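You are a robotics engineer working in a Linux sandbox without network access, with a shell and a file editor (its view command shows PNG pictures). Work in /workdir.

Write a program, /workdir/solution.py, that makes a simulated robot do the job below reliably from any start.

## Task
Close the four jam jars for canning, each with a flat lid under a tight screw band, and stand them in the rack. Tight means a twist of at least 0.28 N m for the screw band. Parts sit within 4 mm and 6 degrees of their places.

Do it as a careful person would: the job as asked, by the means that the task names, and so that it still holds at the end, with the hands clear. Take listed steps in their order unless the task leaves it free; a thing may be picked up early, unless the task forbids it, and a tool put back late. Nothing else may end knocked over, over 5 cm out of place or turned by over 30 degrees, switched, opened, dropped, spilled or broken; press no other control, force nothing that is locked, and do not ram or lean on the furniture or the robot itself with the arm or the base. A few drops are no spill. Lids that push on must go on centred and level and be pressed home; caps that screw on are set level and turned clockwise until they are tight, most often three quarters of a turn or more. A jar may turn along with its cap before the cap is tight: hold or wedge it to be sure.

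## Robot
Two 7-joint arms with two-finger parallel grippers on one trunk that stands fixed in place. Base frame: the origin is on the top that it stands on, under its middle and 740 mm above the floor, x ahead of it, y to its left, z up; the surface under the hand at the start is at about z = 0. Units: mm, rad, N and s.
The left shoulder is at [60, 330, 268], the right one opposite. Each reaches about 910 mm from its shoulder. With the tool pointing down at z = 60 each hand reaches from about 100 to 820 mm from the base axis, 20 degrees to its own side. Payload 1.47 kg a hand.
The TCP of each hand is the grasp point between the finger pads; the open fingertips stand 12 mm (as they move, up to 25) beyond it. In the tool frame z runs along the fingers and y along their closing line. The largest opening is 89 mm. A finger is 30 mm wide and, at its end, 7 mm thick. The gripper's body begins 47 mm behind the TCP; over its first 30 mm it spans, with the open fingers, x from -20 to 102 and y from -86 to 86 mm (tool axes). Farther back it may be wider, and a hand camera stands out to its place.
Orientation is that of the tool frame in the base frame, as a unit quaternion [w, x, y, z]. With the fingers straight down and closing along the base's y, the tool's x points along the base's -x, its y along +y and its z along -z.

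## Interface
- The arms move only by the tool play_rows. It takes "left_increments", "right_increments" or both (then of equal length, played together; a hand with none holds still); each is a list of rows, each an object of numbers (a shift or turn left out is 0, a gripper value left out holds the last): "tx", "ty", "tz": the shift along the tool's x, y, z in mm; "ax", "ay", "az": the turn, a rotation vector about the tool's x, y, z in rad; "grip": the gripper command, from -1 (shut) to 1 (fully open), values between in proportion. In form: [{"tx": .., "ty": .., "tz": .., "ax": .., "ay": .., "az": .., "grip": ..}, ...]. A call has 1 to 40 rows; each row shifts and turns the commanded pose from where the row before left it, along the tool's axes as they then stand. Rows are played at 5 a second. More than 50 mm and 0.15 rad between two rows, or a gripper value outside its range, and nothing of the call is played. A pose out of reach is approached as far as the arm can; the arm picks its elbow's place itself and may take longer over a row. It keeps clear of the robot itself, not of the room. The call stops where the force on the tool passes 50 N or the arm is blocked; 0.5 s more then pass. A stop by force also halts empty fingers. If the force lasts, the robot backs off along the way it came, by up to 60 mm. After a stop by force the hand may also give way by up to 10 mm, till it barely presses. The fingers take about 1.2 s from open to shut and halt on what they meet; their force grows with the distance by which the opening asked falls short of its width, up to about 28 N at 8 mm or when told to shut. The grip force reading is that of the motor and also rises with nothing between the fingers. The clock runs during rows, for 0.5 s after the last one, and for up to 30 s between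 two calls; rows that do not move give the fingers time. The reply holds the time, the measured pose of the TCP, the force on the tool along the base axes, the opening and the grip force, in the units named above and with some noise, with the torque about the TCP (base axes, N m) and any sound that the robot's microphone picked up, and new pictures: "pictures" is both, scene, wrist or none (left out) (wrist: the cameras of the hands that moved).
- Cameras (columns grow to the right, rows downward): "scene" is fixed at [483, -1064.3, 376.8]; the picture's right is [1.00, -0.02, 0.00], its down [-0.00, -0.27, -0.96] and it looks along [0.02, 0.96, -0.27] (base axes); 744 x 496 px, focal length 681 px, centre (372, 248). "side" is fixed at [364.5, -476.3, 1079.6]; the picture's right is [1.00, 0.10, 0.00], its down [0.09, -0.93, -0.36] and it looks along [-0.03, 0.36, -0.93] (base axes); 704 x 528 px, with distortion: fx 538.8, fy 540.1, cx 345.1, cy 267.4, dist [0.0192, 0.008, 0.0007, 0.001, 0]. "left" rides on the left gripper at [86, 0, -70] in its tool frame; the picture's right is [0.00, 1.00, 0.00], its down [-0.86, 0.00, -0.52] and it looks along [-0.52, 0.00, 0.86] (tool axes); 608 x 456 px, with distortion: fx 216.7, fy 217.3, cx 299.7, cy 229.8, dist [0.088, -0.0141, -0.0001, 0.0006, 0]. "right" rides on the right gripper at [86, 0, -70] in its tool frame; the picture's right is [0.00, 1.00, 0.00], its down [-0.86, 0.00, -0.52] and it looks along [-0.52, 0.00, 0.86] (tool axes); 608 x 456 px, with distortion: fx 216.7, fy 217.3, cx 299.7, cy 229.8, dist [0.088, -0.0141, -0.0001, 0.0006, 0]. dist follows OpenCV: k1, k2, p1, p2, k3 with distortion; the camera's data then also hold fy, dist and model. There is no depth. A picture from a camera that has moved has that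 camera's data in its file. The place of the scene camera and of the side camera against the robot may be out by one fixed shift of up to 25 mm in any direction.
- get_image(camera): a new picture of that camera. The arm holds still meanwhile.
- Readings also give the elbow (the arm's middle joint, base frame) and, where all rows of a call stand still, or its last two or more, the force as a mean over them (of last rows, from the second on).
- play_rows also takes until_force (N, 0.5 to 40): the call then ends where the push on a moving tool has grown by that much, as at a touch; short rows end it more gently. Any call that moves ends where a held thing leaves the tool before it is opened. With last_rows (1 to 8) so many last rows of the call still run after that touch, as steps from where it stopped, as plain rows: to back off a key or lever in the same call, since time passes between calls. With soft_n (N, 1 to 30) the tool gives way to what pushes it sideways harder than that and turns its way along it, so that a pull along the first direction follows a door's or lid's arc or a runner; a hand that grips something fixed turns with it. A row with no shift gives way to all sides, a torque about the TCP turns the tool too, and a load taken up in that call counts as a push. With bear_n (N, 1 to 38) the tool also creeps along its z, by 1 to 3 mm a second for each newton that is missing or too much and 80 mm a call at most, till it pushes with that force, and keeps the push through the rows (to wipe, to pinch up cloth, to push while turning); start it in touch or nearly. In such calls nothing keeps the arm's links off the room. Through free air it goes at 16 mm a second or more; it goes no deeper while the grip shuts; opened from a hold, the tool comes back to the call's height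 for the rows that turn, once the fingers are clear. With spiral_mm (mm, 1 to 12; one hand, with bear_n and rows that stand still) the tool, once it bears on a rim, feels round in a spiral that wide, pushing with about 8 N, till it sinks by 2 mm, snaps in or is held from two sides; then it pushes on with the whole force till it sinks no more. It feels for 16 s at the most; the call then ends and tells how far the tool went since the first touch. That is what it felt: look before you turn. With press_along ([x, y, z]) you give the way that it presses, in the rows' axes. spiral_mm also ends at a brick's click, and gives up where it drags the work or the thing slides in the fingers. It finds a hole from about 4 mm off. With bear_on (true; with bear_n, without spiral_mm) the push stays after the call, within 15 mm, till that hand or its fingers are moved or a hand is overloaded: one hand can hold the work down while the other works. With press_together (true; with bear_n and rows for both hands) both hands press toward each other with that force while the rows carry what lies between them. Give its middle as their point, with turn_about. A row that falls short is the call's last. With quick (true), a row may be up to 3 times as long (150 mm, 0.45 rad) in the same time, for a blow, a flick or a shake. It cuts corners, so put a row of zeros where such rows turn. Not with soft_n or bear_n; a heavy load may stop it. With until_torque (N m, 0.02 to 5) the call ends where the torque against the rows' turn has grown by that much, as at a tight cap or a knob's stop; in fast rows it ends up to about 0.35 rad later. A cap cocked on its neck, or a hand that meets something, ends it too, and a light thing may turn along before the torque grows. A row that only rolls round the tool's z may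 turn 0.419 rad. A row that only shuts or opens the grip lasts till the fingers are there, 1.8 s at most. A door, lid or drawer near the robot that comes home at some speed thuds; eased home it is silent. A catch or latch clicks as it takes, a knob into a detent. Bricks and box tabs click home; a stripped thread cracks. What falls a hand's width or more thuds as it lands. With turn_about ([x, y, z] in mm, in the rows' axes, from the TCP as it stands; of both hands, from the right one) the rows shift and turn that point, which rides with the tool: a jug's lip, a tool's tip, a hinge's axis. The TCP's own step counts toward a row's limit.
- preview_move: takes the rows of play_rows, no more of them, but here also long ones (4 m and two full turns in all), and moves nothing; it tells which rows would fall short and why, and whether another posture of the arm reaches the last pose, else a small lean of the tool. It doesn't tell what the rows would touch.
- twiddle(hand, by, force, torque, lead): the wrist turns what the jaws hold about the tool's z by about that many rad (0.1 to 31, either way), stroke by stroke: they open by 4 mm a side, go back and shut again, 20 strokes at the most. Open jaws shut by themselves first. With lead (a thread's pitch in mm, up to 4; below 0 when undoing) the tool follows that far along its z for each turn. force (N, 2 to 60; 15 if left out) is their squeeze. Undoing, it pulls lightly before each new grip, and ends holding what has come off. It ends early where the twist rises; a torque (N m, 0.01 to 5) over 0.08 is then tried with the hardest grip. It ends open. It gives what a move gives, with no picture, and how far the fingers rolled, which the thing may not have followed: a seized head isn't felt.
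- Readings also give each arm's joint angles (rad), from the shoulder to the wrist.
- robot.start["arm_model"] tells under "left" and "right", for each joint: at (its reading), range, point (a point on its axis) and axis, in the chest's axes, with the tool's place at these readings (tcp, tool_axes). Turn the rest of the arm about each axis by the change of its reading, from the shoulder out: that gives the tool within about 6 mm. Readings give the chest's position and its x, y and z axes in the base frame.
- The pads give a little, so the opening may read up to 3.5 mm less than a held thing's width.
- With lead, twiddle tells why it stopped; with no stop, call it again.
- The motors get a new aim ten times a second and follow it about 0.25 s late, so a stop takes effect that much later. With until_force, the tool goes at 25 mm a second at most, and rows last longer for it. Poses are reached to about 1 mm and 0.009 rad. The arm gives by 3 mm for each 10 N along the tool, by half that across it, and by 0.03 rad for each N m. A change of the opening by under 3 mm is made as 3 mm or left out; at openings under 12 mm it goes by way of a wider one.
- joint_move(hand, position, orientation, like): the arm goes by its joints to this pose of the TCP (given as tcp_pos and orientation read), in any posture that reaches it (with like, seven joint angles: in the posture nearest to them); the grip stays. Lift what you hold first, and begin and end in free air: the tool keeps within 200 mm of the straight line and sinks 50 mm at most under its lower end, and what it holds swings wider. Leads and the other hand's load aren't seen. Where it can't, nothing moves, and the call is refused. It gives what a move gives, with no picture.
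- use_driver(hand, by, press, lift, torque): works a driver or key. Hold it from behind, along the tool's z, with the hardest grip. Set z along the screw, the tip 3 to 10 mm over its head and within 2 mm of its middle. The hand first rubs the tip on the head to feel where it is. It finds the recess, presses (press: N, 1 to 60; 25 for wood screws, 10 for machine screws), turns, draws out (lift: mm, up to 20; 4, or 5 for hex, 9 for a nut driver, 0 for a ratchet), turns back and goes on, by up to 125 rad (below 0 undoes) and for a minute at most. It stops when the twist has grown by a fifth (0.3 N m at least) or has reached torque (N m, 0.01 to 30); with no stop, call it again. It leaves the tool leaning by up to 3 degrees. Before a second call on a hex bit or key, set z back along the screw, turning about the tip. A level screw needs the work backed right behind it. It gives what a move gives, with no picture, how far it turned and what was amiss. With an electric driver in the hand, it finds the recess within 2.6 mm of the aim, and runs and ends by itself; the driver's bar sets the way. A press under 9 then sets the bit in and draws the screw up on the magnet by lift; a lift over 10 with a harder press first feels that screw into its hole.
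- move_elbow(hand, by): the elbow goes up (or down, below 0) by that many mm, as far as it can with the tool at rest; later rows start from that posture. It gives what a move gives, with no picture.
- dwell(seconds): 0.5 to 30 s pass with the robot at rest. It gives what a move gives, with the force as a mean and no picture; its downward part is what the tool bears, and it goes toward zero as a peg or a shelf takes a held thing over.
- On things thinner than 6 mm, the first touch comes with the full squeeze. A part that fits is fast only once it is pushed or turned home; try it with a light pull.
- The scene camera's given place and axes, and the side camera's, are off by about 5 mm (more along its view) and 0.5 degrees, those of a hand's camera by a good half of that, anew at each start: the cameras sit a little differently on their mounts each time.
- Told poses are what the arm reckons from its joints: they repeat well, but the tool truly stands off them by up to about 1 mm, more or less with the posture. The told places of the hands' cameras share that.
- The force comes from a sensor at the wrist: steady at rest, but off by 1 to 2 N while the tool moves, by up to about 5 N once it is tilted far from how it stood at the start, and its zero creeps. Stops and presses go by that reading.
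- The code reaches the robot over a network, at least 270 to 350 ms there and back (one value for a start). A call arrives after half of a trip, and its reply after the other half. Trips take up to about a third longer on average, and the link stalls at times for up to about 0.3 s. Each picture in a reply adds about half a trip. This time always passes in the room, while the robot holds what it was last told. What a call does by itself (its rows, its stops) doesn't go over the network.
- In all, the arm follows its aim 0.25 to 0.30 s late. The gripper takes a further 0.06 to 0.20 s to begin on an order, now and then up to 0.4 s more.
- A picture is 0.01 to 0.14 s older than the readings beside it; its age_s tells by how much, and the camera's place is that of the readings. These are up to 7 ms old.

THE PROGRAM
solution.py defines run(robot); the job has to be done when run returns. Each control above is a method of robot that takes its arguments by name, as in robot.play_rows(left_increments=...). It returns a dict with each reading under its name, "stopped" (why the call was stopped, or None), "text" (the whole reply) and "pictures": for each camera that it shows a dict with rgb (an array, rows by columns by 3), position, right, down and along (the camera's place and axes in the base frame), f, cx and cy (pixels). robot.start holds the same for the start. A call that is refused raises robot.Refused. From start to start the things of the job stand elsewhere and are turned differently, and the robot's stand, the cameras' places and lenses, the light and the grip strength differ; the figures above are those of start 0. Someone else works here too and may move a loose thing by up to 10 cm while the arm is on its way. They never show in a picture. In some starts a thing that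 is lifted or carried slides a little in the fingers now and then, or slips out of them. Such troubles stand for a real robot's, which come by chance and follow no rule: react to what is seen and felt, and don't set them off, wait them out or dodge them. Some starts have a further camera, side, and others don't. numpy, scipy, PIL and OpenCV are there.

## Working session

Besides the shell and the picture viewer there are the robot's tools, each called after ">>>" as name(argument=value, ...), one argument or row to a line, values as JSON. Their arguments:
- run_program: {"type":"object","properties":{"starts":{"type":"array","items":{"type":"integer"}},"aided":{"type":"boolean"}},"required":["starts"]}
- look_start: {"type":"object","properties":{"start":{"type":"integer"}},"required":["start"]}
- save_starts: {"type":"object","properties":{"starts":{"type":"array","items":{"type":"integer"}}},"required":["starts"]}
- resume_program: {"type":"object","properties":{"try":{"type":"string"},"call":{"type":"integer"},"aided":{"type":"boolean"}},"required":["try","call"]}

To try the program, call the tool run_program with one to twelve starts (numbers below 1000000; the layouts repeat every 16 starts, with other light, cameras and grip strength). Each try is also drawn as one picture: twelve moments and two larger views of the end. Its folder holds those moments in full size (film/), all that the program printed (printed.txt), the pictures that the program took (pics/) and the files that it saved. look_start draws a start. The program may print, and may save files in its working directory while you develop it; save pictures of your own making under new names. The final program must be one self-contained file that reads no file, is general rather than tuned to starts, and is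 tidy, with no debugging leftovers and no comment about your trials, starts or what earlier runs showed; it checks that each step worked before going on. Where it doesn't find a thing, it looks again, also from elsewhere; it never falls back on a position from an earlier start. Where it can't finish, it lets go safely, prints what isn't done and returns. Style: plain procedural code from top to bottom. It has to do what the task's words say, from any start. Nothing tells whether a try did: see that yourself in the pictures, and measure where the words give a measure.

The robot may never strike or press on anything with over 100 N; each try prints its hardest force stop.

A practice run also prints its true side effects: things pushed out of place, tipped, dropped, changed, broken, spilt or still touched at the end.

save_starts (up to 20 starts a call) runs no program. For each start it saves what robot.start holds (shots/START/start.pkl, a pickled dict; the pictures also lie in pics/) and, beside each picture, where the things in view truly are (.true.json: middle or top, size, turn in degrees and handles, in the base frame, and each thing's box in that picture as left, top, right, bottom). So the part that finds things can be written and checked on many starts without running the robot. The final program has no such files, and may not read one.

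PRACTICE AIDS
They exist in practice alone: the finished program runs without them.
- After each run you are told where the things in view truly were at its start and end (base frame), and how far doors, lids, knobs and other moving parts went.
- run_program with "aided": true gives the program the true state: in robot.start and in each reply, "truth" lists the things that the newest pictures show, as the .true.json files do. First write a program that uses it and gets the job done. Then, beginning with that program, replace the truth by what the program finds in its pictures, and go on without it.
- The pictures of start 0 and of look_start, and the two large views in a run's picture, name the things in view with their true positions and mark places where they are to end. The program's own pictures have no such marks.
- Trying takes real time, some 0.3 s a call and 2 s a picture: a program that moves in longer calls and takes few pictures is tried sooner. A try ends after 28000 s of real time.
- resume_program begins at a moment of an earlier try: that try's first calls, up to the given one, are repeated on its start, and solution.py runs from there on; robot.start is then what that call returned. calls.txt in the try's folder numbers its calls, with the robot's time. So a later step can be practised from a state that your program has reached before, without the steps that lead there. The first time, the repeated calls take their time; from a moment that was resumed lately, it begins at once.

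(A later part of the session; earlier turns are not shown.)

```bash
cd /workdir && cat parts/p58_look.py parts/p59_survey.py
```

```text
# ---------------------------------------------------------------- looking closely

def snap(hand):
    picture = develop(call("get_image", camera=hand)["pictures"][hand], hand)
    if state["leaflet"] is not None:
        hide_leaflet(picture)
    return picture


def face(thing):
    """The kind of part that a thing shows from above."""
    return ("jar", "lid", "band")[min(thing["stage"], BANDED)] if thing["kind"] == "jar" else thing["kind"]


def check_hold(hand, picture):
    """Measure how a held lid or band sits in the fingers. False where it has tilted much in them."""
    hold, place, tool = state["holds"][hand], place_of(hand), axes_of(hand)
    kind, up = face(hold["thing"]), tool @ tool_down(0.0, hold["lean"])[2]
    known, level = place + tool @ hold["offset"], np.stack([np.cross(tool[:, 1], up), tool[:, 1], up], 1)
    fits = [trace(picture, kind, known, level, 4)]
    if fits[0][2] < SURE[kind] + 0.25:
        fits += [trace(picture, kind, known + level @ [x, 0, z], level @ turn([0, tilt, 0]), 4)
                 for x, z, tilt in itertools.product((-8, 0, 8), (-5, 0), (-0.2, 0, 0.2))]
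    top, axes, share = max(fits, key=lambda fit: fit[2])
    if share < SURE[kind]:
        return True
    tilt, sunk = np.arcsin(axes[:, 2] @ level[:, 0]) - SEEMING_TILT[kind], (known - top) @ up
    if hold["lean"] > 0.3 or kind == "lid" and abs(tilt) < 0.05 and abs(sunk) < 2:
        top, tilt = trace(picture, kind, top + sunk * up, level)[0], 0.0
    hold.update(offset=(top - place) @ tool, lean=hold["lean"] - tilt)
    return abs(tilt) < 0.1


def follow_things(picture, middle, target):
    """Note which of the things in a picture have been moved. False where one has."""
    calm = True
    for kind, z in {(face(thing), thing["top"][2]) for thing in lying() if thing["stage"] != RACKED}:
        places = [place for place, _ in spot([picture], kind, at_height(middle, z), 240, 0.68)]
        gone = [thing for thing in lying() if (face(thing), thing["top"][2]) == (kind, z)
                and all(apart(thing["top"], place) > (22 if kind == "jar" else 10) for place in places)]
        for thing in sorted(gone, key=lambda thing: thing is not target):
            strays = [place for place in places if apart(place, thing["top"]) < 125
                      and all(apart(place, other["top"]) > 45 for other in lying() if other is not thing)]
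            for top, _, share in (trace(picture, kind, place) for place in strays):
                if share > SURE[kind]:
                    calm &= apart(top, thing["top"]) < 8
                    thing["top"] = top
                    break
    return calm


def move_rack(pose):
    state.update(rack=pose, rack_found=True)
    for jar in racked():
        jar["top"] = ring_top(jar["ring"])


def follow_rack(picture, wanted):
    """Note where the rack stands. False where it has been moved."""
    hide_jars(picture)
    fit = fit_rack(picture, state["rack"], 210)
    shift = fit and apart(placed(fit["pose"], RINGS), placed(state["rack"], RINGS)).max()
    if not fit or len(fit["numbers"]) < (7 if not wanted else 3 if shift < 8 else 4):
        if wanted:
            state["rack_found"] = False
            raise Trouble("the rack is not where it was")
        return True
    if wanted or shift > 8:
        move_rack(fit["pose"])
    return shift < 8


def pinpoint(picture, thing):
    """Measure the place of a thing from close by. False where it lies well off the place known so far."""
    kind, known = face(thing), thing["top"]
    guesses = [known] + [place for place, _ in spot([picture], kind, known, 60, 0.5) if apart(place, known) < 28]
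    top, _, share = max((trace(picture, kind, guess) for guess in guesses), key=lambda fit: fit[2])
    if kind != "jar":
        other, _, other_share = trace(picture, kind, top, free=5)
        if abs(other[2] - top[2]) > (7 if thing["kind"] == "lid" else 2) and other_share > max(share + 0.1, 0.8):
            top, share = at_height(other, max(other[2], HEIGHT[kind])), other_share
    if share < SURE[kind]:
        thing["found"] = False
        raise Trouble(f"the {thing['kind']} is not where it was")
    thing["top"] = top
    return length(top - known) < 8


def look(hand, target):
    """Take a picture, and measure the hand's load and the target in it. False where anything has moved much."""
    picture, hold = snap(hand), state["holds"][hand]
    calm = check_hold(hand, picture) if hold and face(hold["thing"]) != "jar" else True
    calm &= follow_things(picture, place_of(hand), target)
    if isinstance(target, dict):
        calm &= pinpoint(picture, target)
    return follow_rack(picture, target == "rack") and calm


# ---------------------------------------------------------------- looking around

def handiest(place):
    return sorted(HANDS, key=lambda hand: abs(apart(place, state["arms"][hand]["shoulder"]) - 450))


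def toward(hand, place, z):
    """The point at a height that lies as nearly above a place as the hand gets with ease."""
    shoulder = state["arms"][hand]["shoulder"]
    reach = np.clip(apart(place, shoulder), 320, 740 - 0.85 * z)
    return at_height(shoulder + reach * heading(bearing(place - shoulder)), z)


def look_around(hand, place, rolls):
    """Pictures from a place, with the camera turned from outward by each of the rolls that it can reach."""
    rest(OTHER[hand])
    hold, pictures = state["holds"][hand], []
    for roll in sorted(rolls, reverse=bool(joints(hand)[6] * MIRROR[hand] < 0)):
        yaws = bearing(place - state["arms"][hand]["shoulder"]) + roll + np.array([0, 0.4, -0.4])
        axes = np.array([tool_down(yaw, hold["lean"] if hold else 0.0, yaw) for yaw in yaws])
        ways = ways_through(hand, [(np.tile(place, (3, 1)), axes, opening_of(hand), hold)], balls_now(OTHER[hand]))
        ways = sorted((way for way in ways if way["room"] > 8), key=lambda way: way["cost"] + 5 * (way["choice"] > 0))
        if ways and travel(hand, ways[0]["postures"][0]):
            pictures.append(snap(hand))
    return pictures


def learn_room():
    """Find the leaflet and the wall, with the hands only raised and turned on the spot. Gives the pictures."""
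    first = [develop(raw, camera) for camera, raw in state["robot"].start["pictures"].items() if camera != "side"]
    pictures = []
    for hand in HANDS:
        call("move_elbow", hand=hand, by=300)
        rise(hand, 360, 40)
    for hand in HANDS:
        for roll in sorted((-2.1, 0.0, 2.1), reverse=bool(joints(hand)[6] > 0)):
            postures = np.linspace(joints(hand), [*joints(hand)[:6], roll], 12)
            if ball_gap(*arm_balls(hand, postures, opening_of(hand))[:2], *balls_now(OTHER[hand])[:2]).min() > 2 * ARM_GAP:
                screw(hand, MIRROR[hand] * (roll - postures[0, 6]), 0.0, 0.3, np.zeros(3))
                pictures.append(snap(hand))
    state["leaflet"] = find_leaflet(first + pictures)
    for picture in first + pictures:
        hide_leaflet(picture)
    state["wall"] = find_wall(first + pictures, state["leaflet"])
    state["rests"] = {hand: find_rest(hand) for hand in HANDS}
    return pictures


def find_rack(pictures):
    """Note the rack's pose from the picture that shows most of its dots, where one shows enough."""
    for picture in pictures:
        if "rack" not in picture:
            picture["rack"] = (fit_rack(picture, at_height(picture["position"], 0), 450) if state["rack"] is None
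                               else fit_rack(picture, state["rack"], 260))
    fits = sorted((picture["rack"] for picture in pictures if picture["rack"]), key=lambda fit: -len(fit["numbers"]))
    if fits and len(fits[0]["numbers"]) >= max(9 - 2 * len(racked()), 4):
        move_rack(fits[0]["pose"] if racked() else turn_to_handles(pictures, fits[0]["pose"]))


def calibrate(hand):
    """Measure how a hand's camera sits on its mount, from views of the rack from all sides. Gives the pictures."""
    for z in (150, 220, 320):
        pictures = look_around(hand, toward(hand, state["rack"], z), (-2.35, -0.8, 0.8, 2.35))
        fits = [fit for fit in (fit_rack(picture, state["rack"], 210) for picture in pictures)
                if fit and len(fit["numbers"]) >= 7]
        if len(fits) >= 3:
            mount, pose, error = fit_mount(fits)
            if error < 0.6 and length(mount[:3]) < 15:
                state["mounts"][hand] = mount
                move_rack(turn_to_handles(pictures, pose))
                return pictures
    raise Trouble(f"the {hand} camera's views of the rack do not agree")


def levels(thing):
    """The heights at which a thing's top may be found; the last one is that on the bare table."""
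    if thing["kind"] == "jar":
        return (JAR_TOPS[thing["stage"]],)
    return (LID_ON_STAND, HEIGHT["lid"]) if thing["kind"] == "lid" else (HEIGHT["band"],)


def wipe(pictures, things):
    """Take the colours of things out of the pictures, so that they cannot pass for other things."""
    for picture, thing in itertools.product(pictures, things):
        for kind in MARKS if thing["kind"] == "jar" else [thing["kind"]]:
            cover(picture[MARKS[kind][0]], picture, drum(thing, 4))


def take_stock(pictures):
    """Give the missing things the places at which the pictures show their like, the plainest first."""
    (normal, distance), least = state["wall"], 0.62 - 0.05 * state["searches"]
    for picture in pictures:
        remount(picture, state["mounts"][picture["camera"]])
    wipe(pictures, lying())
    sightings = [(score, kind, top) for kind, z in {(face(thing), z) for thing in missing() for z in levels(thing)}
                 for top, score in spot(pictures, kind, np.array([350, 0, z]), 720, least, 0.3) if top @ normal < distance]
    for _, kind, top in sorted(sightings, key=lambda sighting: -sighting[0]):
        alike = [thing for thing in missing() if face(thing) == kind and top[2] in levels(thing)]
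        if (alike and all(apart(top, thing["top"]) > 35 for thing in lying())
                and any(apart(place, top) < 10 for place, _ in spot(pictures, kind, top, 54, least - 0.07, 0.3))):
            thing = min(alike, key=lambda thing: apart(thing["top"], top))
            thing.update(top=top, found=True)
            wipe(pictures, [thing])
            if top[2] == LID_ON_STAND:
                state["stands"].append((at_height(top, LID_ON_STAND - HEIGHT["lid"]), 28))
            else:
                state["footprints"].append(top)


def survey(pictures):
    """Look from one place after another, first near what has got lost, till the rack and all the things are found."""
    lost = [thing["top"] for thing in missing() if thing["top"].any()]
    if state["rack"] is not None and not state["rack_found"]:
        lost.insert(0, state["rack"])
    lookouts = [(hand, toward(hand, place, 250)) for place in lost for hand in handiest(place)]
    if state["searches"] < SEARCHES:
        lookouts += [(hand, np.array([x, -MIRROR[hand] * y, 330.0 - 40 * state["searches"]]))
                     for x, y in LOOKOUTS for hand in HANDS]
    for hand, place in lookouts:
        if (missing() or not state["rack_found"]) and not state["holds"][OTHER[hand]]:
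            pictures = pictures[-18:] + look_around(hand, place, (-2.2, 0.0, 2.2))
            if not state["rack_found"]:
                find_rack(pictures)
            if state["rack"] is not None:
                for camera in HANDS:
                    pictures += [] if camera in state["mounts"] else calibrate(camera)
                take_stock(pictures)
    if state["rack"] is None:
        state["searches"] += 1
        raise Trouble("the rack is not to be seen")


def search_again():
    """Have the table searched once more. A jar that does not show as it should may have lost its topmost part."""
    state["searches"] += 1
    for jar in missing():
        if jar["stage"] in (LIDDED, BANDED):
            jar["stage"] -= 1
            state["things"].append(new_thing(NEXT_PART[jar["stage"]], jar["top"], False))
    survey([])


def check_rack():
    """Take a last look at the jars in the rack."""
    unseen = racked()
    for hand in handiest(state["rack"]):
        if unseen:
            pictures = look_around(hand, toward(hand, state["rack"], 240), (0.0, 2.4))
            sightings = spot(pictures, "band", at_height(state["rack"], JAR_TOPS[RACKED]), 150, 0.6)
            unseen = [jar for jar in unseen if all(apart(top, jar["top"]) > 8 for top, _ in sightings)]
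    for jar in unseen:
        jar.update(stage=TIGHTENED, found=False)
    if unseen:
        raise Trouble("not all jars are seen in their rings")
```

```bash
cd /workdir && cat parts/p60_handle.py parts/p70_job.py
```

```text
# ---------------------------------------------------------------- taking and putting

def handle(thing):
    """The kind of part by which a thing is held: a closed jar hangs from its band."""
    return "band" if thing["stage"] >= BANDED else thing["kind"]


def new_hold(thing, lean):
    """How a thing sits in fingers that lean over it: offset is the middle of its top in tool axes."""
    kind, (ahead, _, up) = handle(thing), tool_down(0.0, lean)
    tip = tip_length(2 * RADIUS[kind])
    overlap = tip - DEPTH[kind] - {"jar": 27, "lid": 0, "band": 15}[kind] * abs(np.sin(lean))
    return {"thing": thing, "lean": lean, "offset": tip * UP + overlap * up - 10 * np.sin(lean) * ahead, "fails": 0}


def gripping(hand, kind):
    """Whether the fingers stand as wide as such a thing."""
    return max(2 * RADIUS[kind] - 3.5, SHUT[kind] + 1) < opening_of(hand) < 2 * RADIUS[kind] + 2


def ways_to(hand, purpose, hold, top):
    """Ways to take, put or screw on a thing so that its top is at a place. Each begins with a look."""
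    yaws = bearing(top - state["arms"][hand]["shoulder"]) + np.linspace(-2.9, 2.9, 25)
    axes = np.array([tool_down(yaw, hold["lean"], yaw) for yaw in yaws])
    low = top - axes @ hold["offset"]
    kind, is_jar = handle(hold["thing"]), hold["thing"]["kind"] == "jar"
    high = low * [1, 1, 0] + HOVER[hold["thing"]["kind"]] * UP
    wide, narrow = OPEN[kind], 2 * RADIUS[kind]
    stages = [(high, axes, wide, hold), ((high + 2 * low) / 3, axes, wide, None), (low, axes, wide, None)]
    if purpose != "take":
        stages.insert(0, (high - (80 if is_jar else 50) * heading(yaws), axes, narrow, hold))
    if purpose == "screw":
        axes = np.array([tool_down(yaw) for yaw in yaws])
        stages += [(low - 4 * UP, axes @ turn(angle * UP), narrow, None) for angle in np.linspace(0, STROKE, 13)[1:]]
        stages.append((low * [1, 1, 0] + HOVER["jar"] * UP, stages[-1][1], narrow, None))
    ways = ways_through(hand, stages, resting(OTHER[hand]), top)
    if (not ways or ways[0]["room"] < 12) and top[0] < 200:
        ways += ways_through(hand, stages, resting(OTHER[hand]), top, UNUSUAL)
    return sorted(ways, key=lambda way: way["cost"])


def good_way(hand, purpose, hold, top):
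    ways = ways_to(hand, purpose, hold, top)
    return bool(ways) and ways[0]["room"] > 4


def best_lean(hand, thing):
    """The lean with which a hand best takes a thing and how awkward that is, or None. Failures bring up others."""
    options = []
    for lean in (0.0, 0.2, -0.2, 0.4, -0.4, 0.6, 0.8):
        ways = ways_to(hand, "take", new_hold(thing, lean), thing["top"])
        if ways and ways[0]["room"] > 3:
            options.append((lean, (ways[0]["cost"] - 25).clip(0) / 15 + 2 * abs(lean)))
            if len(options) > thing["fails"] // 2 and options[-1][1] < 2 * abs(lean) + 0.4:
                break
    options.sort(key=lambda option: option[1])
    return options[thing["fails"] // 2 % min(len(options), 3)] if options else None


def can_screw(hand, place):
    return good_way(hand, "screw", new_hold(new_thing("band", place), 0.0), at_height(place, BAND_ON_JAR))


def rows_in_reach(hand, postures):
    """Whether the robot itself sees a way through these postures' poses from where the hand is."""
    places, axes, _ = forward(hand, postures)
    rows = [rows_along(axes[k], places[k + 1] - places[k], turn_vector(axes[k].T @ axes[k + 1]), 1, np.zeros(3))[0]
            for k in range(len(places) - 1)]
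    return "fall short" not in call("preview_move", **{hand + "_increments": rows})["text"]


def enter(hand, ways):
    """Go to the beginning of the best of the ways that the robot accepts. False where there is none."""
    failed = []
    for way in ways:
        if len(failed) < 5 and all(length(way["postures"][0] - posture) > 0.5 for posture in failed):
            if travel(hand, way["postures"][0]) and rows_in_reach(hand, way["postures"]):
                return True
            failed.append(way["postures"][0])
    return False


def approach(hand, purpose, hold, target, top_of):
    """Go and look at a target till the plan fits what is seen. Gives where the held thing's top belongs."""
    rest(OTHER[hand])
    for _ in range(4):
        if not enter(hand, ways_to(hand, purpose, hold, top_of())):
            raise Trouble(f"the {hand} hand cannot get at the place")
        if look(hand, target):
            return top_of()
    raise Trouble("things keep moving")


def weight(hand):
    return -call("dwell", seconds=0.5)[hand + "_mean force"][2]


def take(hand, thing, lean):
    """Pick a thing up."""
    kind, hold = handle(thing), new_hold(thing, lean)
    if abs(opening_of(hand) - OPEN[kind]) > 3:
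        grip(hand, OPEN[kind])
    low = approach(hand, "take", hold, thing, lambda: thing["top"]) - state["aims"][hand][1] @ hold["offset"]
    low[2] = max(low[2], tip_length(2 * RADIUS[kind]) * np.cos(lean) + 15 * abs(np.sin(lean)) + 0.8)
    tare = weight(hand) if thing["kind"] == "jar" else 0
    if not (slide(hand, low + 35 * UP, until_force=6) and slide(hand, low, step=4, until_force=6)):
        if place_of(hand)[2] > low[2] + 2.5:
            raise Trouble(f"the fingers met something above the {thing['kind']}")
        glide(hand, place_of(hand) + 0.7 * UP)
    hold["width"] = grip(hand, SHUT[kind])
    if not gripping(hand, kind):
        raise Trouble(f"the fingers missed the {thing['kind']}")
    hold["offset"] = (thing["top"] - place_of(hand)) @ axes_of(hand) * [1, 0, 1]
    state["holds"][hand] = hold
    if thing["stage"] >= BANDED:
        lift_by_band(hand, thing, tare)
    else:
        rise(hand, HOVER[thing["kind"]])


def level_load(hand, top):
    """Bring the held thing level above a place. Gives the tool's place with the thing's top right there."""
    hold, yaw = state["holds"][hand], bearing(state["aims"][hand][1][:, 0])
    axes = tool_down(yaw, hold["lean"], yaw)
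    low = top - axes @ hold["offset"]
    glide(hand, at_height(low, place_of(hand)[2]), axes, step=15)
    return low


def lower(hand, top):
    """Let the held thing down at its place till it touches. Gives how much too high it then stands."""
    hold, low = state["holds"][hand], level_load(hand, top)
    axes = state["aims"][hand][1]
    foot = hold["offset"] - HEIGHT[hold["thing"]["kind"]] * axes[2]
    if slide(hand, low + 9 * UP, step=5, until_force=4):
        drift = (place_of(hand) - low + (axes_of(hand) - axes) @ foot) * [1, 1, 0]
        slide(hand, low - drift - 6 * UP, step=1.5, until_force=3.5)
    return place_of(hand)[2] - low[2]


def resting_side(hand, unloaded):
    """The side on which the held thing rests on something, from the torque under a light push."""
    glide(hand, place_of(hand) - 0.8 * UP)
    side = np.cross(UP, np.subtract(state["reading"][hand + "_torque"], unloaded))
    return side / max(length(side), 0.04)


def let_go(hand):
    """Open the fingers and lift them clear."""
    hold = state["holds"][hand]
    hold["thing"]["top"] = place_of(hand) + axes_of(hand) @ hold["offset"]
    state["holds"][hand] = None
    grip(hand, OPEN[handle(hold["thing"])])
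    rise(hand, max(HOVER["lid"], hold["thing"]["top"][2] + 75))


def grip_anew(hand, hold, back=0.0):
    """Let go of a band that is borne from below, roll back, and take it again squarely."""
    place, axes = state["aims"][hand]
    top = place + axes @ (hold["offset"] * [1, 0, 1])
    state["holds"][hand] = None
    grip(hand, OPEN["band"])
    glide(hand, top + DEPTH["band"] * UP, tool_down(bearing(axes[:, 0])))
    if back:
        screw(hand, -back, 0.0, 0.3, np.zeros(3))
    hold.update(lean=0.0, offset=DEPTH["band"] * UP, width=grip(hand, SHUT["band"]))
    state["holds"][hand] = hold
    if not gripping(hand, "band"):
        raise Trouble("the fingers missed the band")


def square_up(hand):
    """Take a band that is borne from below anew if it has shifted in the fingers."""
    hold = state["holds"][hand]
    if abs(hold["lean"]) > 0.025 or length((hold["offset"] - DEPTH["band"] * UP)[::2]) > 2.5:
        grip_anew(hand, hold)


def seat(hand, target, top_of, purpose, leeway):
    """Lower the held thing into its place, looking and aiming anew where it catches. False where it stays out."""
    hold, shift = state["holds"][hand], np.zeros(3)
    for _ in range(4):
        top = approach(hand, purpose, hold, target, top_of)
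        unloaded = state["reading"][hand + "_torque"]
        if abs(lower(hand, top + shift)) < leeway:
            return True
        shift = 0.7 * shift + NUDGE[hold["thing"]["kind"]] * resting_side(hand, unloaded)
        rise(hand, HOVER[hold["thing"]["kind"]])
    return False


def free_spots():
    """Roomy places on the table, which reaches at least as far as what stands on it; the handiest first."""
    shoulders = [state["arms"][hand]["shoulder"] for hand in HANDS]
    feet = np.vstack([shoulders, placed(state["leaflet"], SHEET[:2]), state["footprints"]])
    spots = np.array(list(itertools.product(range(0, 800, 15), range(-600, 601, 15), [0.0])))
    spots = spots[Delaunay(feet[:, :2]).find_simplex(spots[:, :2]) >= 0]
    gaps = np.minimum(clutter_gap(spots), length(spots) - 130)
    reaches = np.array([apart(spots, shoulder) for shoulder in shoulders])
    merits = (np.minimum(gaps, 80) + 0.3 * np.minimum(clutter_gap(spots + 170 * UP), 130)
              - 0.5 * (reaches - 620).clip(0).sum(0) - (300 - reaches).clip(0).sum(0))
    chosen = []
    for k in np.argsort(-merits):
        if gaps[k] > 45 and len(chosen) < 8 and all(apart(spots[k], spot) > 55 for spot in chosen):
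            chosen.append(spots[k])
    return chosen


def set_aside(hand):
    """Put the held thing down where, if possible, both hands can work on it."""
    hold = state["holds"][hand]
    thing = hold["thing"]
    height = JAR_TOPS[thing["stage"]] if thing["kind"] == "jar" else HEIGHT[thing["kind"]]
    best, most = None, -1
    for spot in free_spots():
        top = at_height(spot, height)
        if most < 3 and good_way(hand, "put", hold, top):
            able = [can_screw(h, top) if handle(thing) == "jar" else good_way(h, "take", new_hold(thing, 0.0), top)
                    for h in (hand, OTHER[hand])]
            if able[0] + 2 * able[1] > most:
                best, most = top, able[0] + 2 * able[1]
    if best is None:
        raise Trouble(f"there is no room to put the {thing['kind']} down")
    approach(hand, "put", hold, None, lambda: best)
    if clutter_gap(at_height(best, 0)) < 38 or not -5 < lower(hand, best) < 10:
        raise Trouble(f"the place for the {thing['kind']} is not free")
    let_go(hand)
    thing.update(top=at_height(thing["top"], height), shifts=thing["shifts"] + 1)


# ---------------------------------------------------------------- closing a jar

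def put_lid(hand, jar):
    """Lay the held lid on the jar's mouth and see that it lies in the middle."""
    if not seat(hand, jar, lambda: at_height(jar["top"], LID_ON_JAR), "put", 5.5):
        raise Trouble("the lid does not go down onto its jar")
    mouth = at_height(jar["top"], LID_ON_JAR)
    forget(state["holds"][hand]["thing"])
    jar.update(stage=LIDDED, top=mouth)
    let_go(hand)
    pinpoint(snap(hand), jar)
    jar["skew"] = jar["top"] - mouth
    jar["askew"] = length(jar["skew"]) > min(2.5 + jar["fails"] / 2, 3.5)
    if jar["askew"]:
        raise Trouble("the lid lies off centre")


def lift_lid(hand, jar, lean):
    """Take a lid that does not sit well off its jar again."""
    lid = new_thing("lid", jar["top"])
    take(hand, lid, lean)
    state["things"].append(lid)
    jar.update(stage=BARE, top=at_height(jar["top"] - jar["skew"], JAR_TOPS[BARE]), skew=np.zeros(3))


def run_band_down(hand, jar):
    """Set the held band on the jar, turn it into the thread under a light push and lift the jar by it."""
    hold, tare = state["holds"][hand], weight(hand)
    if not seat(hand, jar, lambda: at_height(jar["top"] - 0.6 * jar["skew"].clip(-2, 2), BAND_ON_JAR), "screw", 2.5):
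        jar["askew"] = True
        raise Trouble("the band does not go down over the lid")
    forget(hold["thing"])
    hold.update(thing=jar, fails=0)
    jar.update(stage=BANDED, top=at_height(jar["top"], JAR_TOPS[BANDED]), skew=np.zeros(3))
    square_up(hand)
    glide(hand, place_of(hand) - 2 * UP, tool_down(bearing(axes_of(hand)[:, 0])))
    screw(hand, STROKE, 0.8 * PITCH * STROKE / (2 * np.pi), 0.2, hold["offset"], until_torque=0.2)
    hold["lean"] = 0.0
    lift_by_band(hand, jar, tare)


def lift_by_band(hand, jar, tare):
    """Lift the band; the weight tells whether its thread has taken the jar along."""
    start = place_of(hand)
    glide(hand, start + 8 * UP, step=3)
    if weight(hand) - tare < JAR_WEIGHT / 2:
        state["holds"][hand]["thing"] = new_thing("band", jar["top"])
        jar.update(stage=LIDDED, top=at_height(jar["top"], LID_ON_JAR))
        raise Trouble("the band has not taken the thread")
    rise(hand, HOVER["jar"])


def meetings(hand):
    """Plans for where a hand waits with its jar, how it turns the band, and how the other comes to hold the glass."""
    holder, hold = OTHER[hand], state["holds"][hand]
    tops = np.array(list(itertools.product(range(240, 561, 60), range(-300, 301, 60), (240.0, 290.0))))
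    costs = ((400 - apart(tops, state["arms"][hand]["shoulder"])).clip(0) + 2 * tops[:, 2]
             + np.abs(apart(tops, state["arms"][holder]["shoulder"]) - 560) - 3 * np.minimum(clutter_gap(tops), 150))
    costs += 120 * min(hold["thing"]["fails"], 3) * chance.random(len(tops))
    for tried, top in enumerate(tops[np.argsort(costs)[:70]]):
        yaws = bearing(top - state["arms"][hand]["shoulder"]) + np.linspace(2.0, 2.9, 4)
        axes = np.array([tool_down(yaw) for yaw in yaws])
        places = top - axes @ hold["offset"]
        turning = ways_through(hand, [(places, axes @ turn(angle * UP), OPEN["band"], hold)
                                      for angle in np.linspace(0, STROKE, 13)], resting(holder))
        if not turning or turning[0]["room"] < 4:
            continue
        sides = bearing(top - state["arms"][holder]["shoulder"]) + np.linspace(-2.0, 2.0, 21)
        axes = np.array([tool_down(side + np.pi, 1.4, side) for side in sides])
        places = top - HOLD_BELOW * UP - 8 * heading(sides)
        middles, radii, links = arm_balls(hand, turning[0]["postures"], OPEN["band"])
        holding = ways_through(holder, [(places - back * axes[:, :, 2], axes, FULL_OPENING, None) for back in (75, 35, 0)],
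                               (middles, radii - ARM_GAP * (links == 7)))
        holding = [way for way in holding if way["room"] > 4 and np.abs(way["postures"][:, 5]).min() > 0.3]
        there = turning[0]["postures"][0]
        for way, aside in itertools.product(holding[:8 if tried < 30 else 1], (0.0, 0.8)):
            wait = there - aside * np.eye(7)[0]
            ends, waiting = np.array([state["rests"][holder], way["postures"][0]]), arm_balls(hand, wait, 61, hold)
            if (clearances(hand, wait, 61, hold, resting(holder)).min() > 10
                    and leg_is_clear(hand, np.array([wait, there]), arm_balls(holder, ends[1], FULL_OPENING))
                    and (leg_is_clear(holder, ends, waiting) if tried < 30 else find_route(holder, *ends, waiting) is not None)):
                yield wait, turning[0], way
                break


def meet(hand):
    """Bring the held jar in front of the other hand's open fingers. Gives the posture from which it came there."""
    holder = OTHER[hand]
    rest(holder)
    if opening_of(holder) < FULL_OPENING - 3:
        grip(holder, FULL_OPENING)
    for wait, turning, holding in itertools.islice(meetings(hand), 5):
        if travel(hand, wait) and enter(holder, [holding]) and enter(hand, [turning]):
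            return wait
        rest(holder)
    raise Trouble("the hands cannot meet")


def twist_of(hand):
    """The torque with which the band resists being turned clockwise, as a mean over a few readings."""
    readings = [state["reading"]] + [call("dwell", seconds=0.5) for _ in range(2)]
    return np.mean([reading[hand + "_torque"][2] for reading in readings])


def twist_home(hand, zero):
    """Turn the band of a jar that is held fast till it is tight. Gives the greatest twist that it bore."""
    hold, greatest = state["holds"][hand], 0.0
    for _ in range(3):
        first, part = bearing(axes_of(hand)[:, 0]), STROKE / 3 - 0.15
        if not all(screw(hand, part, PITCH * part / (2 * np.pi), 0.037, hold["offset"], until_torque=0.15)
                   for _ in range(3)):
            loaded = 0
            for _ in range(12):
                screw(hand, 0.025, 0.0, 0.013, hold["offset"])
                if state["reading"][hand + "_torque"][2] - zero > 0.1:
                    greatest = max(greatest, twist_of(hand) - zero)
                    loaded += 1
                if greatest > 1.45 * TIGHT or loaded == 5:
                    break
        if greatest > 1.2 * TIGHT:
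            break
        grip_anew(hand, hold, (first + 0.2 - bearing(axes_of(hand)[:, 0])) % (2 * np.pi) - 0.2)
    return greatest


def tighten(hand):
    """Give the glass to the other hand to hold, and twist the band tight."""
    holder, hold, wait = OTHER[hand], state["holds"][hand], meet(hand)
    top = place_of(hand) + axes_of(hand) @ hold["offset"]
    look(hand, None)
    if abs(hold["lean"]) > SLIGHT:
        raise Trouble("the jar has tilted in the fingers")
    level_load(hand, top)
    zero, (outside, axes) = twist_of(hand), state["aims"][holder]
    glass = place_of(hand) + axes_of(hand) @ (hold["offset"] * [1, 0, 1]) - HOLD_BELOW * UP
    try:
        if not slide(holder, glass - 8 * heading(bearing(axes[:, 2])), step=5, until_force=6):
            raise Trouble("the holding hand met the jar too early")
        grip(holder, SHUT["jar"])
        if not gripping(holder, "jar"):
            raise Trouble("the holding hand missed the jar")
        square_up(hand)
        twist = twist_home(hand, zero)
    finally:
        if gripping(holder, "jar") and not gripping(hand, "band"):
            grip_anew(hand, hold)
        grip(holder, FULL_OPENING)
        slide(holder, outside, axes, step=15)
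    if twist < 1.05 * TIGHT:
        raise Trouble(f"the band bore only {twist:.2f} N m")
    hold["thing"]["stage"], hold["fails"] = TIGHTENED, 0
    if abs(wait[0] - joints(hand)[0]) > 0.4:
        travel(hand, wait)


def free_ring(hand, hold):
    """An empty ring that the hand reaches, as far from the other arm as can be, or None."""
    rings = [k for k in range(len(RINGS)) if all(apart(ring_top(k), thing["top"]) > 45 for thing in lying())]
    rings.sort(key=lambda k: -apart(ring_top(k), state["arms"][OTHER[hand]]["shoulder"]))
    return next((k for k in rings if good_way(hand, "put", hold, ring_top(k))), None)


def stow(hand, ring):
    """Stand the held jar in a ring of the rack and see that it stands there."""
    jar = state["holds"][hand]["thing"]
    if not seat(hand, "rack", lambda: ring_top(ring), "put", 5.0):
        raise Trouble("the jar does not go down into its ring")
    let_go(hand)
    look(hand, jar)
    if length(jar["top"] - ring_top(ring)) > 8:
        raise Trouble("the jar does not stand in its ring")
    jar.update(stage=RACKED, ring=ring, top=ring_top(ring))


# ---------------------------------------------------------------- the job

def can_add(hand, hold, jar):
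    """Whether a hand that holds a lid or a band in this way can put it on the jar."""
    if hold["thing"]["kind"] == "lid":
        return good_way(hand, "put", hold, jar["top"])
    return abs(hold["lean"]) < SLIGHT and can_screw(hand, jar["top"])


def use_load(hand):
    """Do the next step with what the hand holds; where it cannot, put that down to be taken anew."""
    hold = state["holds"][hand]
    thing = state["busy"] = hold["thing"]
    if hold["fails"] % 3 == 2 and thing["kind"] != "lid":
        return set_aside(hand)
    for jar in sorted(lying("jar"), key=lambda jar: (jar["fails"], jar is not state["jar"])):
        if NEXT_PART.get(jar["stage"]) == thing["kind"] and not jar["askew"] and can_add(hand, hold, jar):
            state["busy"] = jar
            return put_lid(hand, jar) if thing["kind"] == "lid" else run_band_down(hand, jar)
    if thing["stage"] == BANDED and abs(hold["lean"]) < SLIGHT:
        return tighten(hand)
    ring = free_ring(hand, hold) if thing["stage"] == TIGHTENED else None
    return set_aside(hand) if ring is None else stow(hand, ring)


def takers(thing):
    """The hands that can take a thing, each with the lean that it needs and how awkward that is."""
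    leans = {hand: best_lean(hand, thing) for hand in HANDS}
    return [(hand, lean[0], lean[1] + abs(apart(thing["top"], state["arms"][hand]["shoulder"]) - 450) / 1000
             + thing["fails"] // 2 * chance.random()) for hand, lean in leans.items() if lean]


def open_jars():
    """The jars on which there is something to do, and for which the next part is at hand."""
    return [jar for jar in lying("jar") if jar["stage"] != RACKED and lying(NEXT_PART.get(jar["stage"]))]


def take_next():
    """Pick up the next part for a jar, or else what has to be moved so that part and jar come together."""
    first = min((jar["fails"] // 2, -jar["stage"]) for jar in open_jars())
    jars = [(jar, [hand for hand in HANDS if can_screw(hand, jar["top"])])
            for jar in open_jars() if (jar["fails"] // 2, -jar["stage"]) == first]
    jar, workers = min(jars, key=lambda entry: (entry[0] is not state["jar"], len(entry[1])))
    state["jar"] = state["busy"] = jar
    options = takers(new_thing("lid", jar["top"])) if jar["askew"] and jar["stage"] == LIDDED else []
    jar["askew"] = False
    if options:
        hand, lean, _ = min(options, key=lambda option: option[2])
        return lift_lid(hand, jar, lean)
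    if jar["stage"] < BANDED:
        kind = NEXT_PART[jar["stage"]]
        for part in lying(kind) if workers else []:
            able = takers(part)
            for hand, lean, effort in able:
                direct = (good_way(hand, "put", new_hold(part, lean), jar["top"]) if kind == "lid"
                          else hand in workers and not lean)
                if direct or kind == "band":
                    cost = (0 if direct else 3 + 2 * part["shifts"]) + 0.5 * sum(not other[1] for other in able)
                    options.append((cost + effort + 2 * part["fails"], hand, part, lean))
    if not options or min(option[0] for option in options) > 8:
        for hand, lean, effort in takers(jar):
            stuck = jar["stage"] >= BANDED and free_ring(hand, new_hold(jar, lean)) is None
            options.append((8 + effort + 4 * jar["shifts"] + 2 * stuck, hand, jar, lean))
    if not options:
        raise Trouble("neither hand can get at a jar")
    _, hand, thing, lean = min(options, key=lambda option: option[0])
    state["busy"] = thing
    return take(hand, thing, lean)
```

```bash
cd /workdir && cat parts/p90_run.py dev/log.py dev/build.py dev/sh.sh dev/ed.py dev/off.py; cat dev/fake.py
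```

```text
def note_dropped(hand):
    """Note where a thing that has left the fingers is to be looked for; a part may have landed on its jar."""
    thing, state["holds"][hand] = state["holds"][hand]["thing"], None
    thing.update(top=at_height(place_of(hand), levels(thing)[-1]), found=False)
    for jar in lying("jar"):
        if NEXT_PART.get(jar["stage"]) == thing["kind"] and apart(jar["top"], thing["top"]) < 15:
            forget(thing)
            jar.update(stage=jar["stage"] + 1, found=False, askew=thing["kind"] == "lid")


def make_safe():
    """See what the hands still hold, and lift them clear."""
    for hand in sorted(HANDS, key=lambda hand: bool(state["holds"][hand])):
        hold = state["holds"][hand]
        state["aims"][hand] = (place_of(hand), axes_of(hand))
        if hold:
            hold["width"] = grip(hand, SHUT[handle(hold["thing"])])
            hold["fails"] += 1
            if not gripping(hand, handle(hold["thing"])):
                note_dropped(hand)
        if not state["holds"][hand] and opening_of(hand) < OPEN["lid"] - 3:
            grip(hand, OPEN["band"])
        rise(hand, HOVER["jar"], 10)


def work():
    """Carry on with the job from where it stands till nothing more can be done."""
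    make_safe()
    survey([] if state["rests"] else learn_room())
    for _ in range(60):
        loaded = [hand for hand in HANDS if state["holds"][hand]]
        if loaded:
            use_load(loaded[0])
        elif missing() and state["searches"] < SEARCHES:
            search_again()
        elif open_jars():
            take_next()
        else:
            return check_rack()
    raise Trouble("the job makes no headway")


def leave(robot):
    """Put down whatever is still held, clear the hands and tell what is not done."""
    for hand in sorted(HANDS, key=lambda hand: not state["holds"][hand]):
        for _ in range(3):
            try:
                if state["holds"][hand]:
                    make_safe()
                if state["holds"][hand]:
                    set_aside(hand)
                rise(hand, HOVER["jar"])
                break
            except (Trouble, robot.Refused) as trouble:
                print("While clearing the hands:", trouble)
    if len(racked()) < len(RINGS):
        print(f"Not done: {len(RINGS) - len(racked())} of the jars are not closed tight and standing in the rack.")
    else:
        print("All four jars are closed tight and stand in the rack.")


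def run(robot):
    state.clear()
    state.update(robot=robot, reading=robot.start, arms={hand: read_arm(robot.start, hand) for hand in HANDS},
                 post=string_balls(POST_CAPSULES), holds=dict.fromkeys(HANDS), mounts={}, rests={}, stands=[],
                 things=[new_thing(kind, np.zeros(3), False) for kind in RADIUS for _ in RINGS], footprints=[],
                 leaflet=None, wall=None, rack=None, rack_found=False, searches=0, jar=None, busy=None)
    state["aims"] = {hand: (place_of(hand), axes_of(hand)) for hand in HANDS}
    for _ in range(PATIENCE):
        try:
            work()
            break
        except (Trouble, robot.Refused) as trouble:
            print("A step went wrong:", trouble)
            if state["busy"]:
                state["busy"]["fails"] += 1
    leave(robot)


# ================================================================ development wrapper
import time, pickle, traceback
np.set_printoptions(precision=1, suppress=True, linewidth=200)
DEV = {"n": 0, "pic": 0, "ctx": "", "truth": None, "t0": time.time()}
_call = call
def call(control, **a):
    t = time.time(); DEV["n"] += 1
    if state["reading"]["time"] > 2400: raise RuntimeError("time cap")
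    h = a.get("hand") or a.get("camera") or ("left" if "left_increments" in a else "right" if "right_increments" in a else DEV.get("h", "left"))
    if h not in HANDS: h = "left"
    DEV["h"] = h
    try: r = _call(control, **a)
    except state["robot"].Refused as e:
        print(f"  [{DEV['n']}] {control} {h[0]} REFUSED {str(e)[:200]}", np.round(a.get("position", 0)), np.round(a.get("like", 0), 2).tolist()); raise
    if control == "preview_move":
        if "fall short" in r["text"]: print(f"  [{DEV['n']}] PREVIEW", r["text"][:300])
    elif control == "get_image":
        DEV["truth"] = r.get("truth")
        raw = dict(r["pictures"][a["camera"]]); raw["rgb"] = cv2.imencode(".png", raw["rgb"])[1]
        DEV["pic"] += 1
        pickle.dump(dict(raw=raw, camera=a["camera"], reading={k: v for k, v in state["reading"].items() if k not in ("pictures", "truth")}, truth=r.get("truth"), ctx=DEV["ctx"], n=DEV["n"],
                         state={k: state.get(k) for k in ("things", "holds", "rack", "mounts", "leaflet", "wall", "stands")}, target=DEV.get("target")), open(f"p{DEV['pic']:03d}.pkl", "wb"))
        print(f"  [{DEV['n']}] picture p{DEV['pic']:03d} {a['camera']}")
    else:
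        rows = a.get(h + "_increments", [])
        what = control[:5] + (f" grip{rows[0]['grip']:.2f}" if rows and "grip" in rows[0] else f" x{len(rows)}" if rows else "") + "".join(f" {k[6:]}{v}" for k, v in a.items() if k.startswith("until"))
        ex = {k: v for k, v in r.items() if k not in DEV["keys"] and k != "truth" and "joints allow" not in k and "mean force" not in k and "stopped in" not in k}
        if control == "joint_move" and np.abs(joints(h) - a["like"]).max() > 0.08: ex["QERR"] = np.round(joints(h) - a["like"], 2).tolist()
        print(f"  [{DEV['n']}] {h[0]} {what} t={r['time']} p={r[h+'_tcp_pos']} yaw={np.degrees(bearing(axes_of(h)[:,0])):.0f} F={r.get(h+'_mean force') or r[h+'_force']} Tz={r[h+'_torque'][2]} w={r[h+'_gripper_width']} {(r['stopped'] or '').replace('the force on the tool changed by as much as was asked','F')[:110]}", ex or "")
    return r
def _spy(name):
    f = globals()[name]
    def w(*a):
        show = [f"{x['kind']}{x['top']}" if isinstance(x, dict) and "top" in x else len(x) if isinstance(x, (list, dict)) else x for x in a]
        DEV["ctx"] = name
        print(name.upper(), *show, f"(real {time.time() - DEV['t0']:.0f})")
        try: r = f(*a)
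        except Trouble as e:
            print("TROUBLE in", name, e); raise
        if r is not None: print("   ->", name, (len(r), state["mounts"]) if isinstance(r, list) else r)
        return r
    globals()[name] = w
for _n in ("take", "put_lid", "run_band_down", "tighten", "twist_home", "stow", "set_aside", "survey", "make_safe", "calibrate", "learn_room", "check_rack", "search_again", "grip_anew", "lift_lid", "note_dropped"):
    if _n in globals(): _spy(_n)
_lower = lower
def lower(hand, top, **k):
    r = _lower(hand, top, **k); print(f"   lower {top} -> {r:.1f}"); return r
def _true(near, reach=45):
    return [(t["name"].split()[-1], t["centre"], t["tilt"], t["yaw"]) for t in DEV["truth"] or [] if t["name"].split()[-1] in RADIUS and apart(np.array(t["centre"]), near) < reach]
_look = look
def look(hand, target):
    DEV["target"] = target; before = [(t, t["top"].copy()) for t in lying()]; r = _look(hand, target)
    for t, top in before:
        if length(t["top"] - top) > 8: print("   MOVED", t["kind"], top, t["top"], _true(t["top"]))
    if not r: print("   NOTCALM")
    return r
_pinpoint = pinpoint
def pinpoint(picture, thing):
    top = thing["top"].copy(); r = _pinpoint(picture, thing); print("   pin", thing["kind"], thing["top"], "by", thing["top"] - top, _true(thing["top"], 20)); return r
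_check_hold = check_hold
def check_hold(hand, picture):
    h = state["holds"][hand]; o = h["offset"].copy(); l = h["lean"]; r = _check_hold(hand, picture)
    print("   SLID" if length(h["offset"] - o) > 2.8 or abs(h["lean"] - l) > 0.03 else "   hold", h["offset"], "by", h["offset"] - o, f"lean {h['lean']:.3f}", [(k, (np.array(c) - place_of(hand)) @ axes_of(hand), t, y) for k, c, t, y in _true(place_of(hand), 30) if c[2] > 95]); return r
_take_stock = take_stock
def take_stock(pictures):
    m = missing(); _take_stock(pictures); print("   STOCK missing", len(missing()), *[f"{t['kind']}{t['stage'] or ''}{t['top'].round().astype(int).tolist()}" for t in m if t["found"]], "rack", state["rack"])
_resting_side = resting_side
def resting_side(hand, unloaded):
    r = _resting_side(hand, unloaded); print("   SIDE", np.round(r[:2], 2).tolist(), "torque", np.subtract(state["reading"][hand + "_torque"], unloaded).round(2).tolist(), state["reading"][hand + "_force"]); return r
_run = run
def run(robot):
    DEV["keys"] = set(robot.start)
    pickle.dump(robot.start, open("start.pkl", "wb"))
    try: _run(robot)
    except Exception: print("CRASH", traceback.format_exc())
    print(f"END real {time.time() - DEV['t0']:.0f}")
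    print(" " * 2500)
import sys,glob,re
src='\n\n\n'.join(open(f).read().strip('\n') for f in sorted(glob.glob('/workdir/parts/p*.py')))+'\n'
for m in sys.argv[1:]:
    if m=='aided':
        sys.path.insert(0,'/workdir/dev'); from off import *
        W=[]
        for s in range(16):
            T=truth(s); L,(n,o),_=true_room(T)
            W.append(dict(leaflet=L.tolist(),wall=(n.tolist(),float(o)),rack=true_rack(T).tolist(),things=[(t['kind'],t['top'].tolist()) for t in true_things(T)]))
        src+='WORLDS='+repr(W)+'\n'
    src+=open(f'/workdir/dev/{m}.py').read()
open('/workdir/solution.py','w').write(src); compile(src,'s','exec'); print(src.count('\n'),'lines')
tidy(){ sed 's/; the commanded.*//; s/stopped in row/STOP/; s/ play_//; s/(left hand)//; s/(right hand)//; s/the torque grew by the amount asked//' | cut -c1-${1:-170}; }
export OMP_NUM_THREADS=1
brief(){ for d in "$@"; do echo "== $d $(grep -h 'twist_home' $d/printed.txt | awk '{printf "%.2f ", $3}') lower: $(grep -h '   lower' $d/printed.txt | awk '{printf "%s ", $NF}')"; grep -E "went wrong|MOVED|SLID|CRASH|Error|REFUSED|PREVIEW|Not done|All four|While clear" $d/printed.txt | cut -c1-${W:-200} | uniq -c | head -${N:-12}; done; }
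def sub(f,*pairs):
    f='/workdir/parts/'+f+'.py' if '/' not in f else f
    s=open(f).read()
    for a,b in zip(pairs[::2],pairs[1::2]):
        assert s.count(a)==1,(s.count(a),a)
        s=s.replace(a,b)
    open(f,'w').write(s)
def redef(f,name,text):
    import re
    f='/workdir/parts/'+f+'.py'; s=open(f).read()
    m=re.search(r'^def '+name+r'\(.*?(?=^def |^# -----|\Z)',s,re.S|re.M)
    s=s[:m.start()]+(text.strip('\n')+'\n\n\n' if text.strip() else '')+s[m.end():]
    open(f,'w').write(s.rstrip('\n')+'\n\n')
import sys,os,glob,time; sys.path[:0]=['/workdir/dev','/workdir']
from tools_common import *; from mont import mont
for f in sorted(glob.glob('/workdir/parts/p*.py')): exec(compile(open(f).read(),f,'exec'))
np.set_printoptions(precision=2,suppress=True,linewidth=170)
KIND={'flat lid':'lid','screw band':'band','strawberry jam jar':'jar'}
def boot(d):
    state.clear(); state.update(reading=d,arms={h:read_arm(d,h) for h in HANDS},mounts={},post=string_balls(POST_CAPSULES),holds={h:None for h in HANDS},things=[],stands=[],footprints=[],searches=0,rack=None,rack_found=False)
def true_room(T):
    L=[t for t in T if t['name']=='leaflet'][0]; lids=[t for t in T if t['name']=='flat lid']
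    C=np.mean([t['centre'] for t in lids],0)*[1,1,0]; n=heading(np.radians(lids[0]['yaw'])+np.pi/2)
    return np.array([*L['centre'][:2],np.radians(L['yaw'])]),(n,n@C+460),C
def true_things(T):
    return [new_thing(KIND.get(t['name'],'jar'),at_height(t['centre'],{'lid':25,'band':14.5,'jar':76}[KIND.get(t['name'],'jar')])) for t in T if t['name'] in KIND or 'jar' in t['name']]
def true_rack(T):
    R=[t for t in T if 'rack' in t['name']][0]; return np.array([*R['centre'][:2],np.radians(R['yaw'])])
def true_world(s):
    boot(start(s)); T=truth(s); state['leaflet'],state['wall'],_=true_room(T)
    state['things']=true_things(T); state['rack']=true_rack(T)
    state['stands']=[(at_height(t['top'],20),28) for t in lying('lid')]
    state['rests']={h:find_rest(h) for h in HANDS}
def loadp(f):
    D=pickle.load(open(f,'rb')); D['raw']['rgb']=cv2.imdecode(D['raw']['rgb'],1); return D
def runpics(run,ctx=None):
    out=[]
    for f in sorted(glob.glob(f'/workdir/runs/{run}/p[0-9]*.pkl')):
        D=loadp(f); D['f']=f[-8:-4]
        if ctx is None or D['ctx'] in ctx: out.append(D)
    return out
def dev(D):
    state['reading']=D['reading']; state['holds']=D['state']['holds']; return develop(D['raw'],D['camera'])
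def truths(D):
    """(kind, top centre, tilt) of true things in a logged picture"""
    out=[]
    for t in D['truth'] or []:
        k=t['name'].split()[-1]
        if k in RADIUS: out.append((k,at_height(t['centre'],t['foot_top_z'][1]),t['tilt']))
    return out
def startpics(s,cams=('left','right')):
    d=start(s); boot(d); return [develop(d['pictures'][c],c) for c in cams if c in d['pictures']]
def run7(s,ctx=None):
    true_world(s); state['mounts']=pickle.load(open('/workdir/dev/mounts007.pkl','rb'))[s]; return runpics(f'007_start{s}',ctx)
def crop(P,c,half=65,k=3,circles=()):
    u,v=project(P,np.array([c]))[0].round().astype(int); im=cv2.copyMakeBorder(P['rgb'],300,300,300,300,0)[v+300-half:v+300+half,u+300-half:u+300+half]
    im=cv2.resize(im,None,fx=k,fy=k,interpolation=cv2.INTER_CUBIC)
    for pts in circles:
        for q in (project(P,pts)-[u-half,v-half]+.5)*k-.5: cv2.circle(im,(int(round(q[0])),int(round(q[1]))),1,(0,255,255),-1)
    return im
circ=lambda c,r,n=24:c+r*heading(np.arange(n)*2*np.pi/n)
def runlog(run,ctx=None):
    """logged pictures of a real-vision run, with the state set for each"""
    boot(pickle.load(open(f'/workdir/runs/{run}/start.pkl','rb')))
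    Ds=runpics(run); mounts=Ds[-1]['state']['mounts']; last=Ds[-1]['state']
    for D in Ds:
        if ctx is None or D['ctx'] in ctx:
            state.update(D['state']); state.update(mounts=mounts,leaflet=last['leaflet'],wall=last['wall']); yield D,dev(D)
"""kinematic dry run of the planner with perfect knowledge"""
import off; from off import *
class Fake:
    class Refused(Exception): pass
    def __init__(s,d): s.r={k:v for k,v in d.items() if k!='pictures'}; s.r['stopped']=None; s.n=0; s.tw=0; s.minroom=99; s.log=[]
    def set(s,h,q):
        p,R,_=forward(h,q); s.r=dict(s.r); s.r[h+'_joint angles']=np.ravel(q); s.r[h+'_tcp_pos']=p[0]; s.r[h+'_orientation']=np.roll(Rotation.from_matrix(R[0]).as_quat(),1)
    def joint_move(s,hand,like,**k): s.set(hand,np.array(like)); s.r['stopped']=None; s.n+=1; return s.r
    def preview_move(s,**k): return {'text':'ok'}
    def dwell(s,**k):
        for h in HANDS:
            H=state['holds'][h]; s.r[h+'_mean force']=[0,0,-2.3 if H and H['thing']['kind']=='jar' else 0]; s.r[h+'_torque']=[0,0,s.tw]
        return s.r
    def play_rows(s,until_force=None,until_torque=None,**k):
        h='left' if 'left_increments' in k else 'right'; rows=k[h+'_increments']; s.r['stopped']=None
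        if 'grip' in rows[0]:
            w=(rows[0]['grip']+1)*44.5
            s.r[h+'_gripper_width']=w if w>60 else 53.2 if w>1 else 59.; s.tw=0
            return s.r
        p,R=state['aims'][h]; q=joints(h)
        if until_force==3.5: rows=rows[:7]; s.r['stopped']='force'
        if until_torque==0.15: s.tw=.45; s.r['stopped']='torque'
        for r in rows:
            p=p+R@[r['tx'],r['ty'],r['tz']]; R=R@turn([r['ax'],r['ay'],r['az']]); q,ok=solve(h,p[None],R[None],q)
        s.set(h,q[0]); s.r[h+'_torque']=[0,0,s.tw]; return s.r
off.look=lambda hand,target:True
off.pinpoint=lambda *a:True
off.snap=lambda h:None
LOG=[]
def spy(name,f):
    g=getattr(off,name)
    def w(*a):
        LOG.append(f(*a)); return g(*a)
    setattr(off,name,w)
xy=lambda t:'%d,%d'%tuple(t['top'][:2])
spy('take',lambda h,t,l:f"{h[0].upper()}:{t['kind']}({xy(t)}){'@%.1f'%l if l else ''}")
spy('put_lid',lambda h,j:f'>({xy(j)})'); spy('run_band_down',lambda h,j:'>screw'); spy('tighten',lambda h:'>T'); spy('stow',lambda h,r:'>rack\n   '); spy('set_aside',lambda h:'>ASIDE')
def dry(s,edit=None,quiet=False):
    true_world(s); n,o=state['wall']; state['wall']=(n,o+10)
    if edit: edit()
    state['rests']={h:find_rest(h) for h in HANDS}
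    F=Fake(start(s)); state.update(robot=F,aims={},jar=None,busy=None,footprints=np.array([t['top'] for t in lying()]))
    for h in HANDS: F.set(h,state['rests'][h])
    state['reading']=F.r; LOG.clear(); t=time.time(); err=''
    try:
        for k in range(45):
            held=[h for h in HANDS if state['holds'][h]]
            if held: off.use_load(held[0])
            elif all(j['stage']==RACKED for j in lying('jar')): break
            else: off.take_next()
        else: err='LOOP'
    except Trouble as e: err='TROUBLE '+str(e)
    if err or not quiet: print(s,err,f'{time.time()-t:.0f}s moves {F.n}\n   ',' '.join(LOG),flush=True)
    return err
if __name__=='__main__':
    for s in map(int,sys.argv[1:]): dry(s)
```

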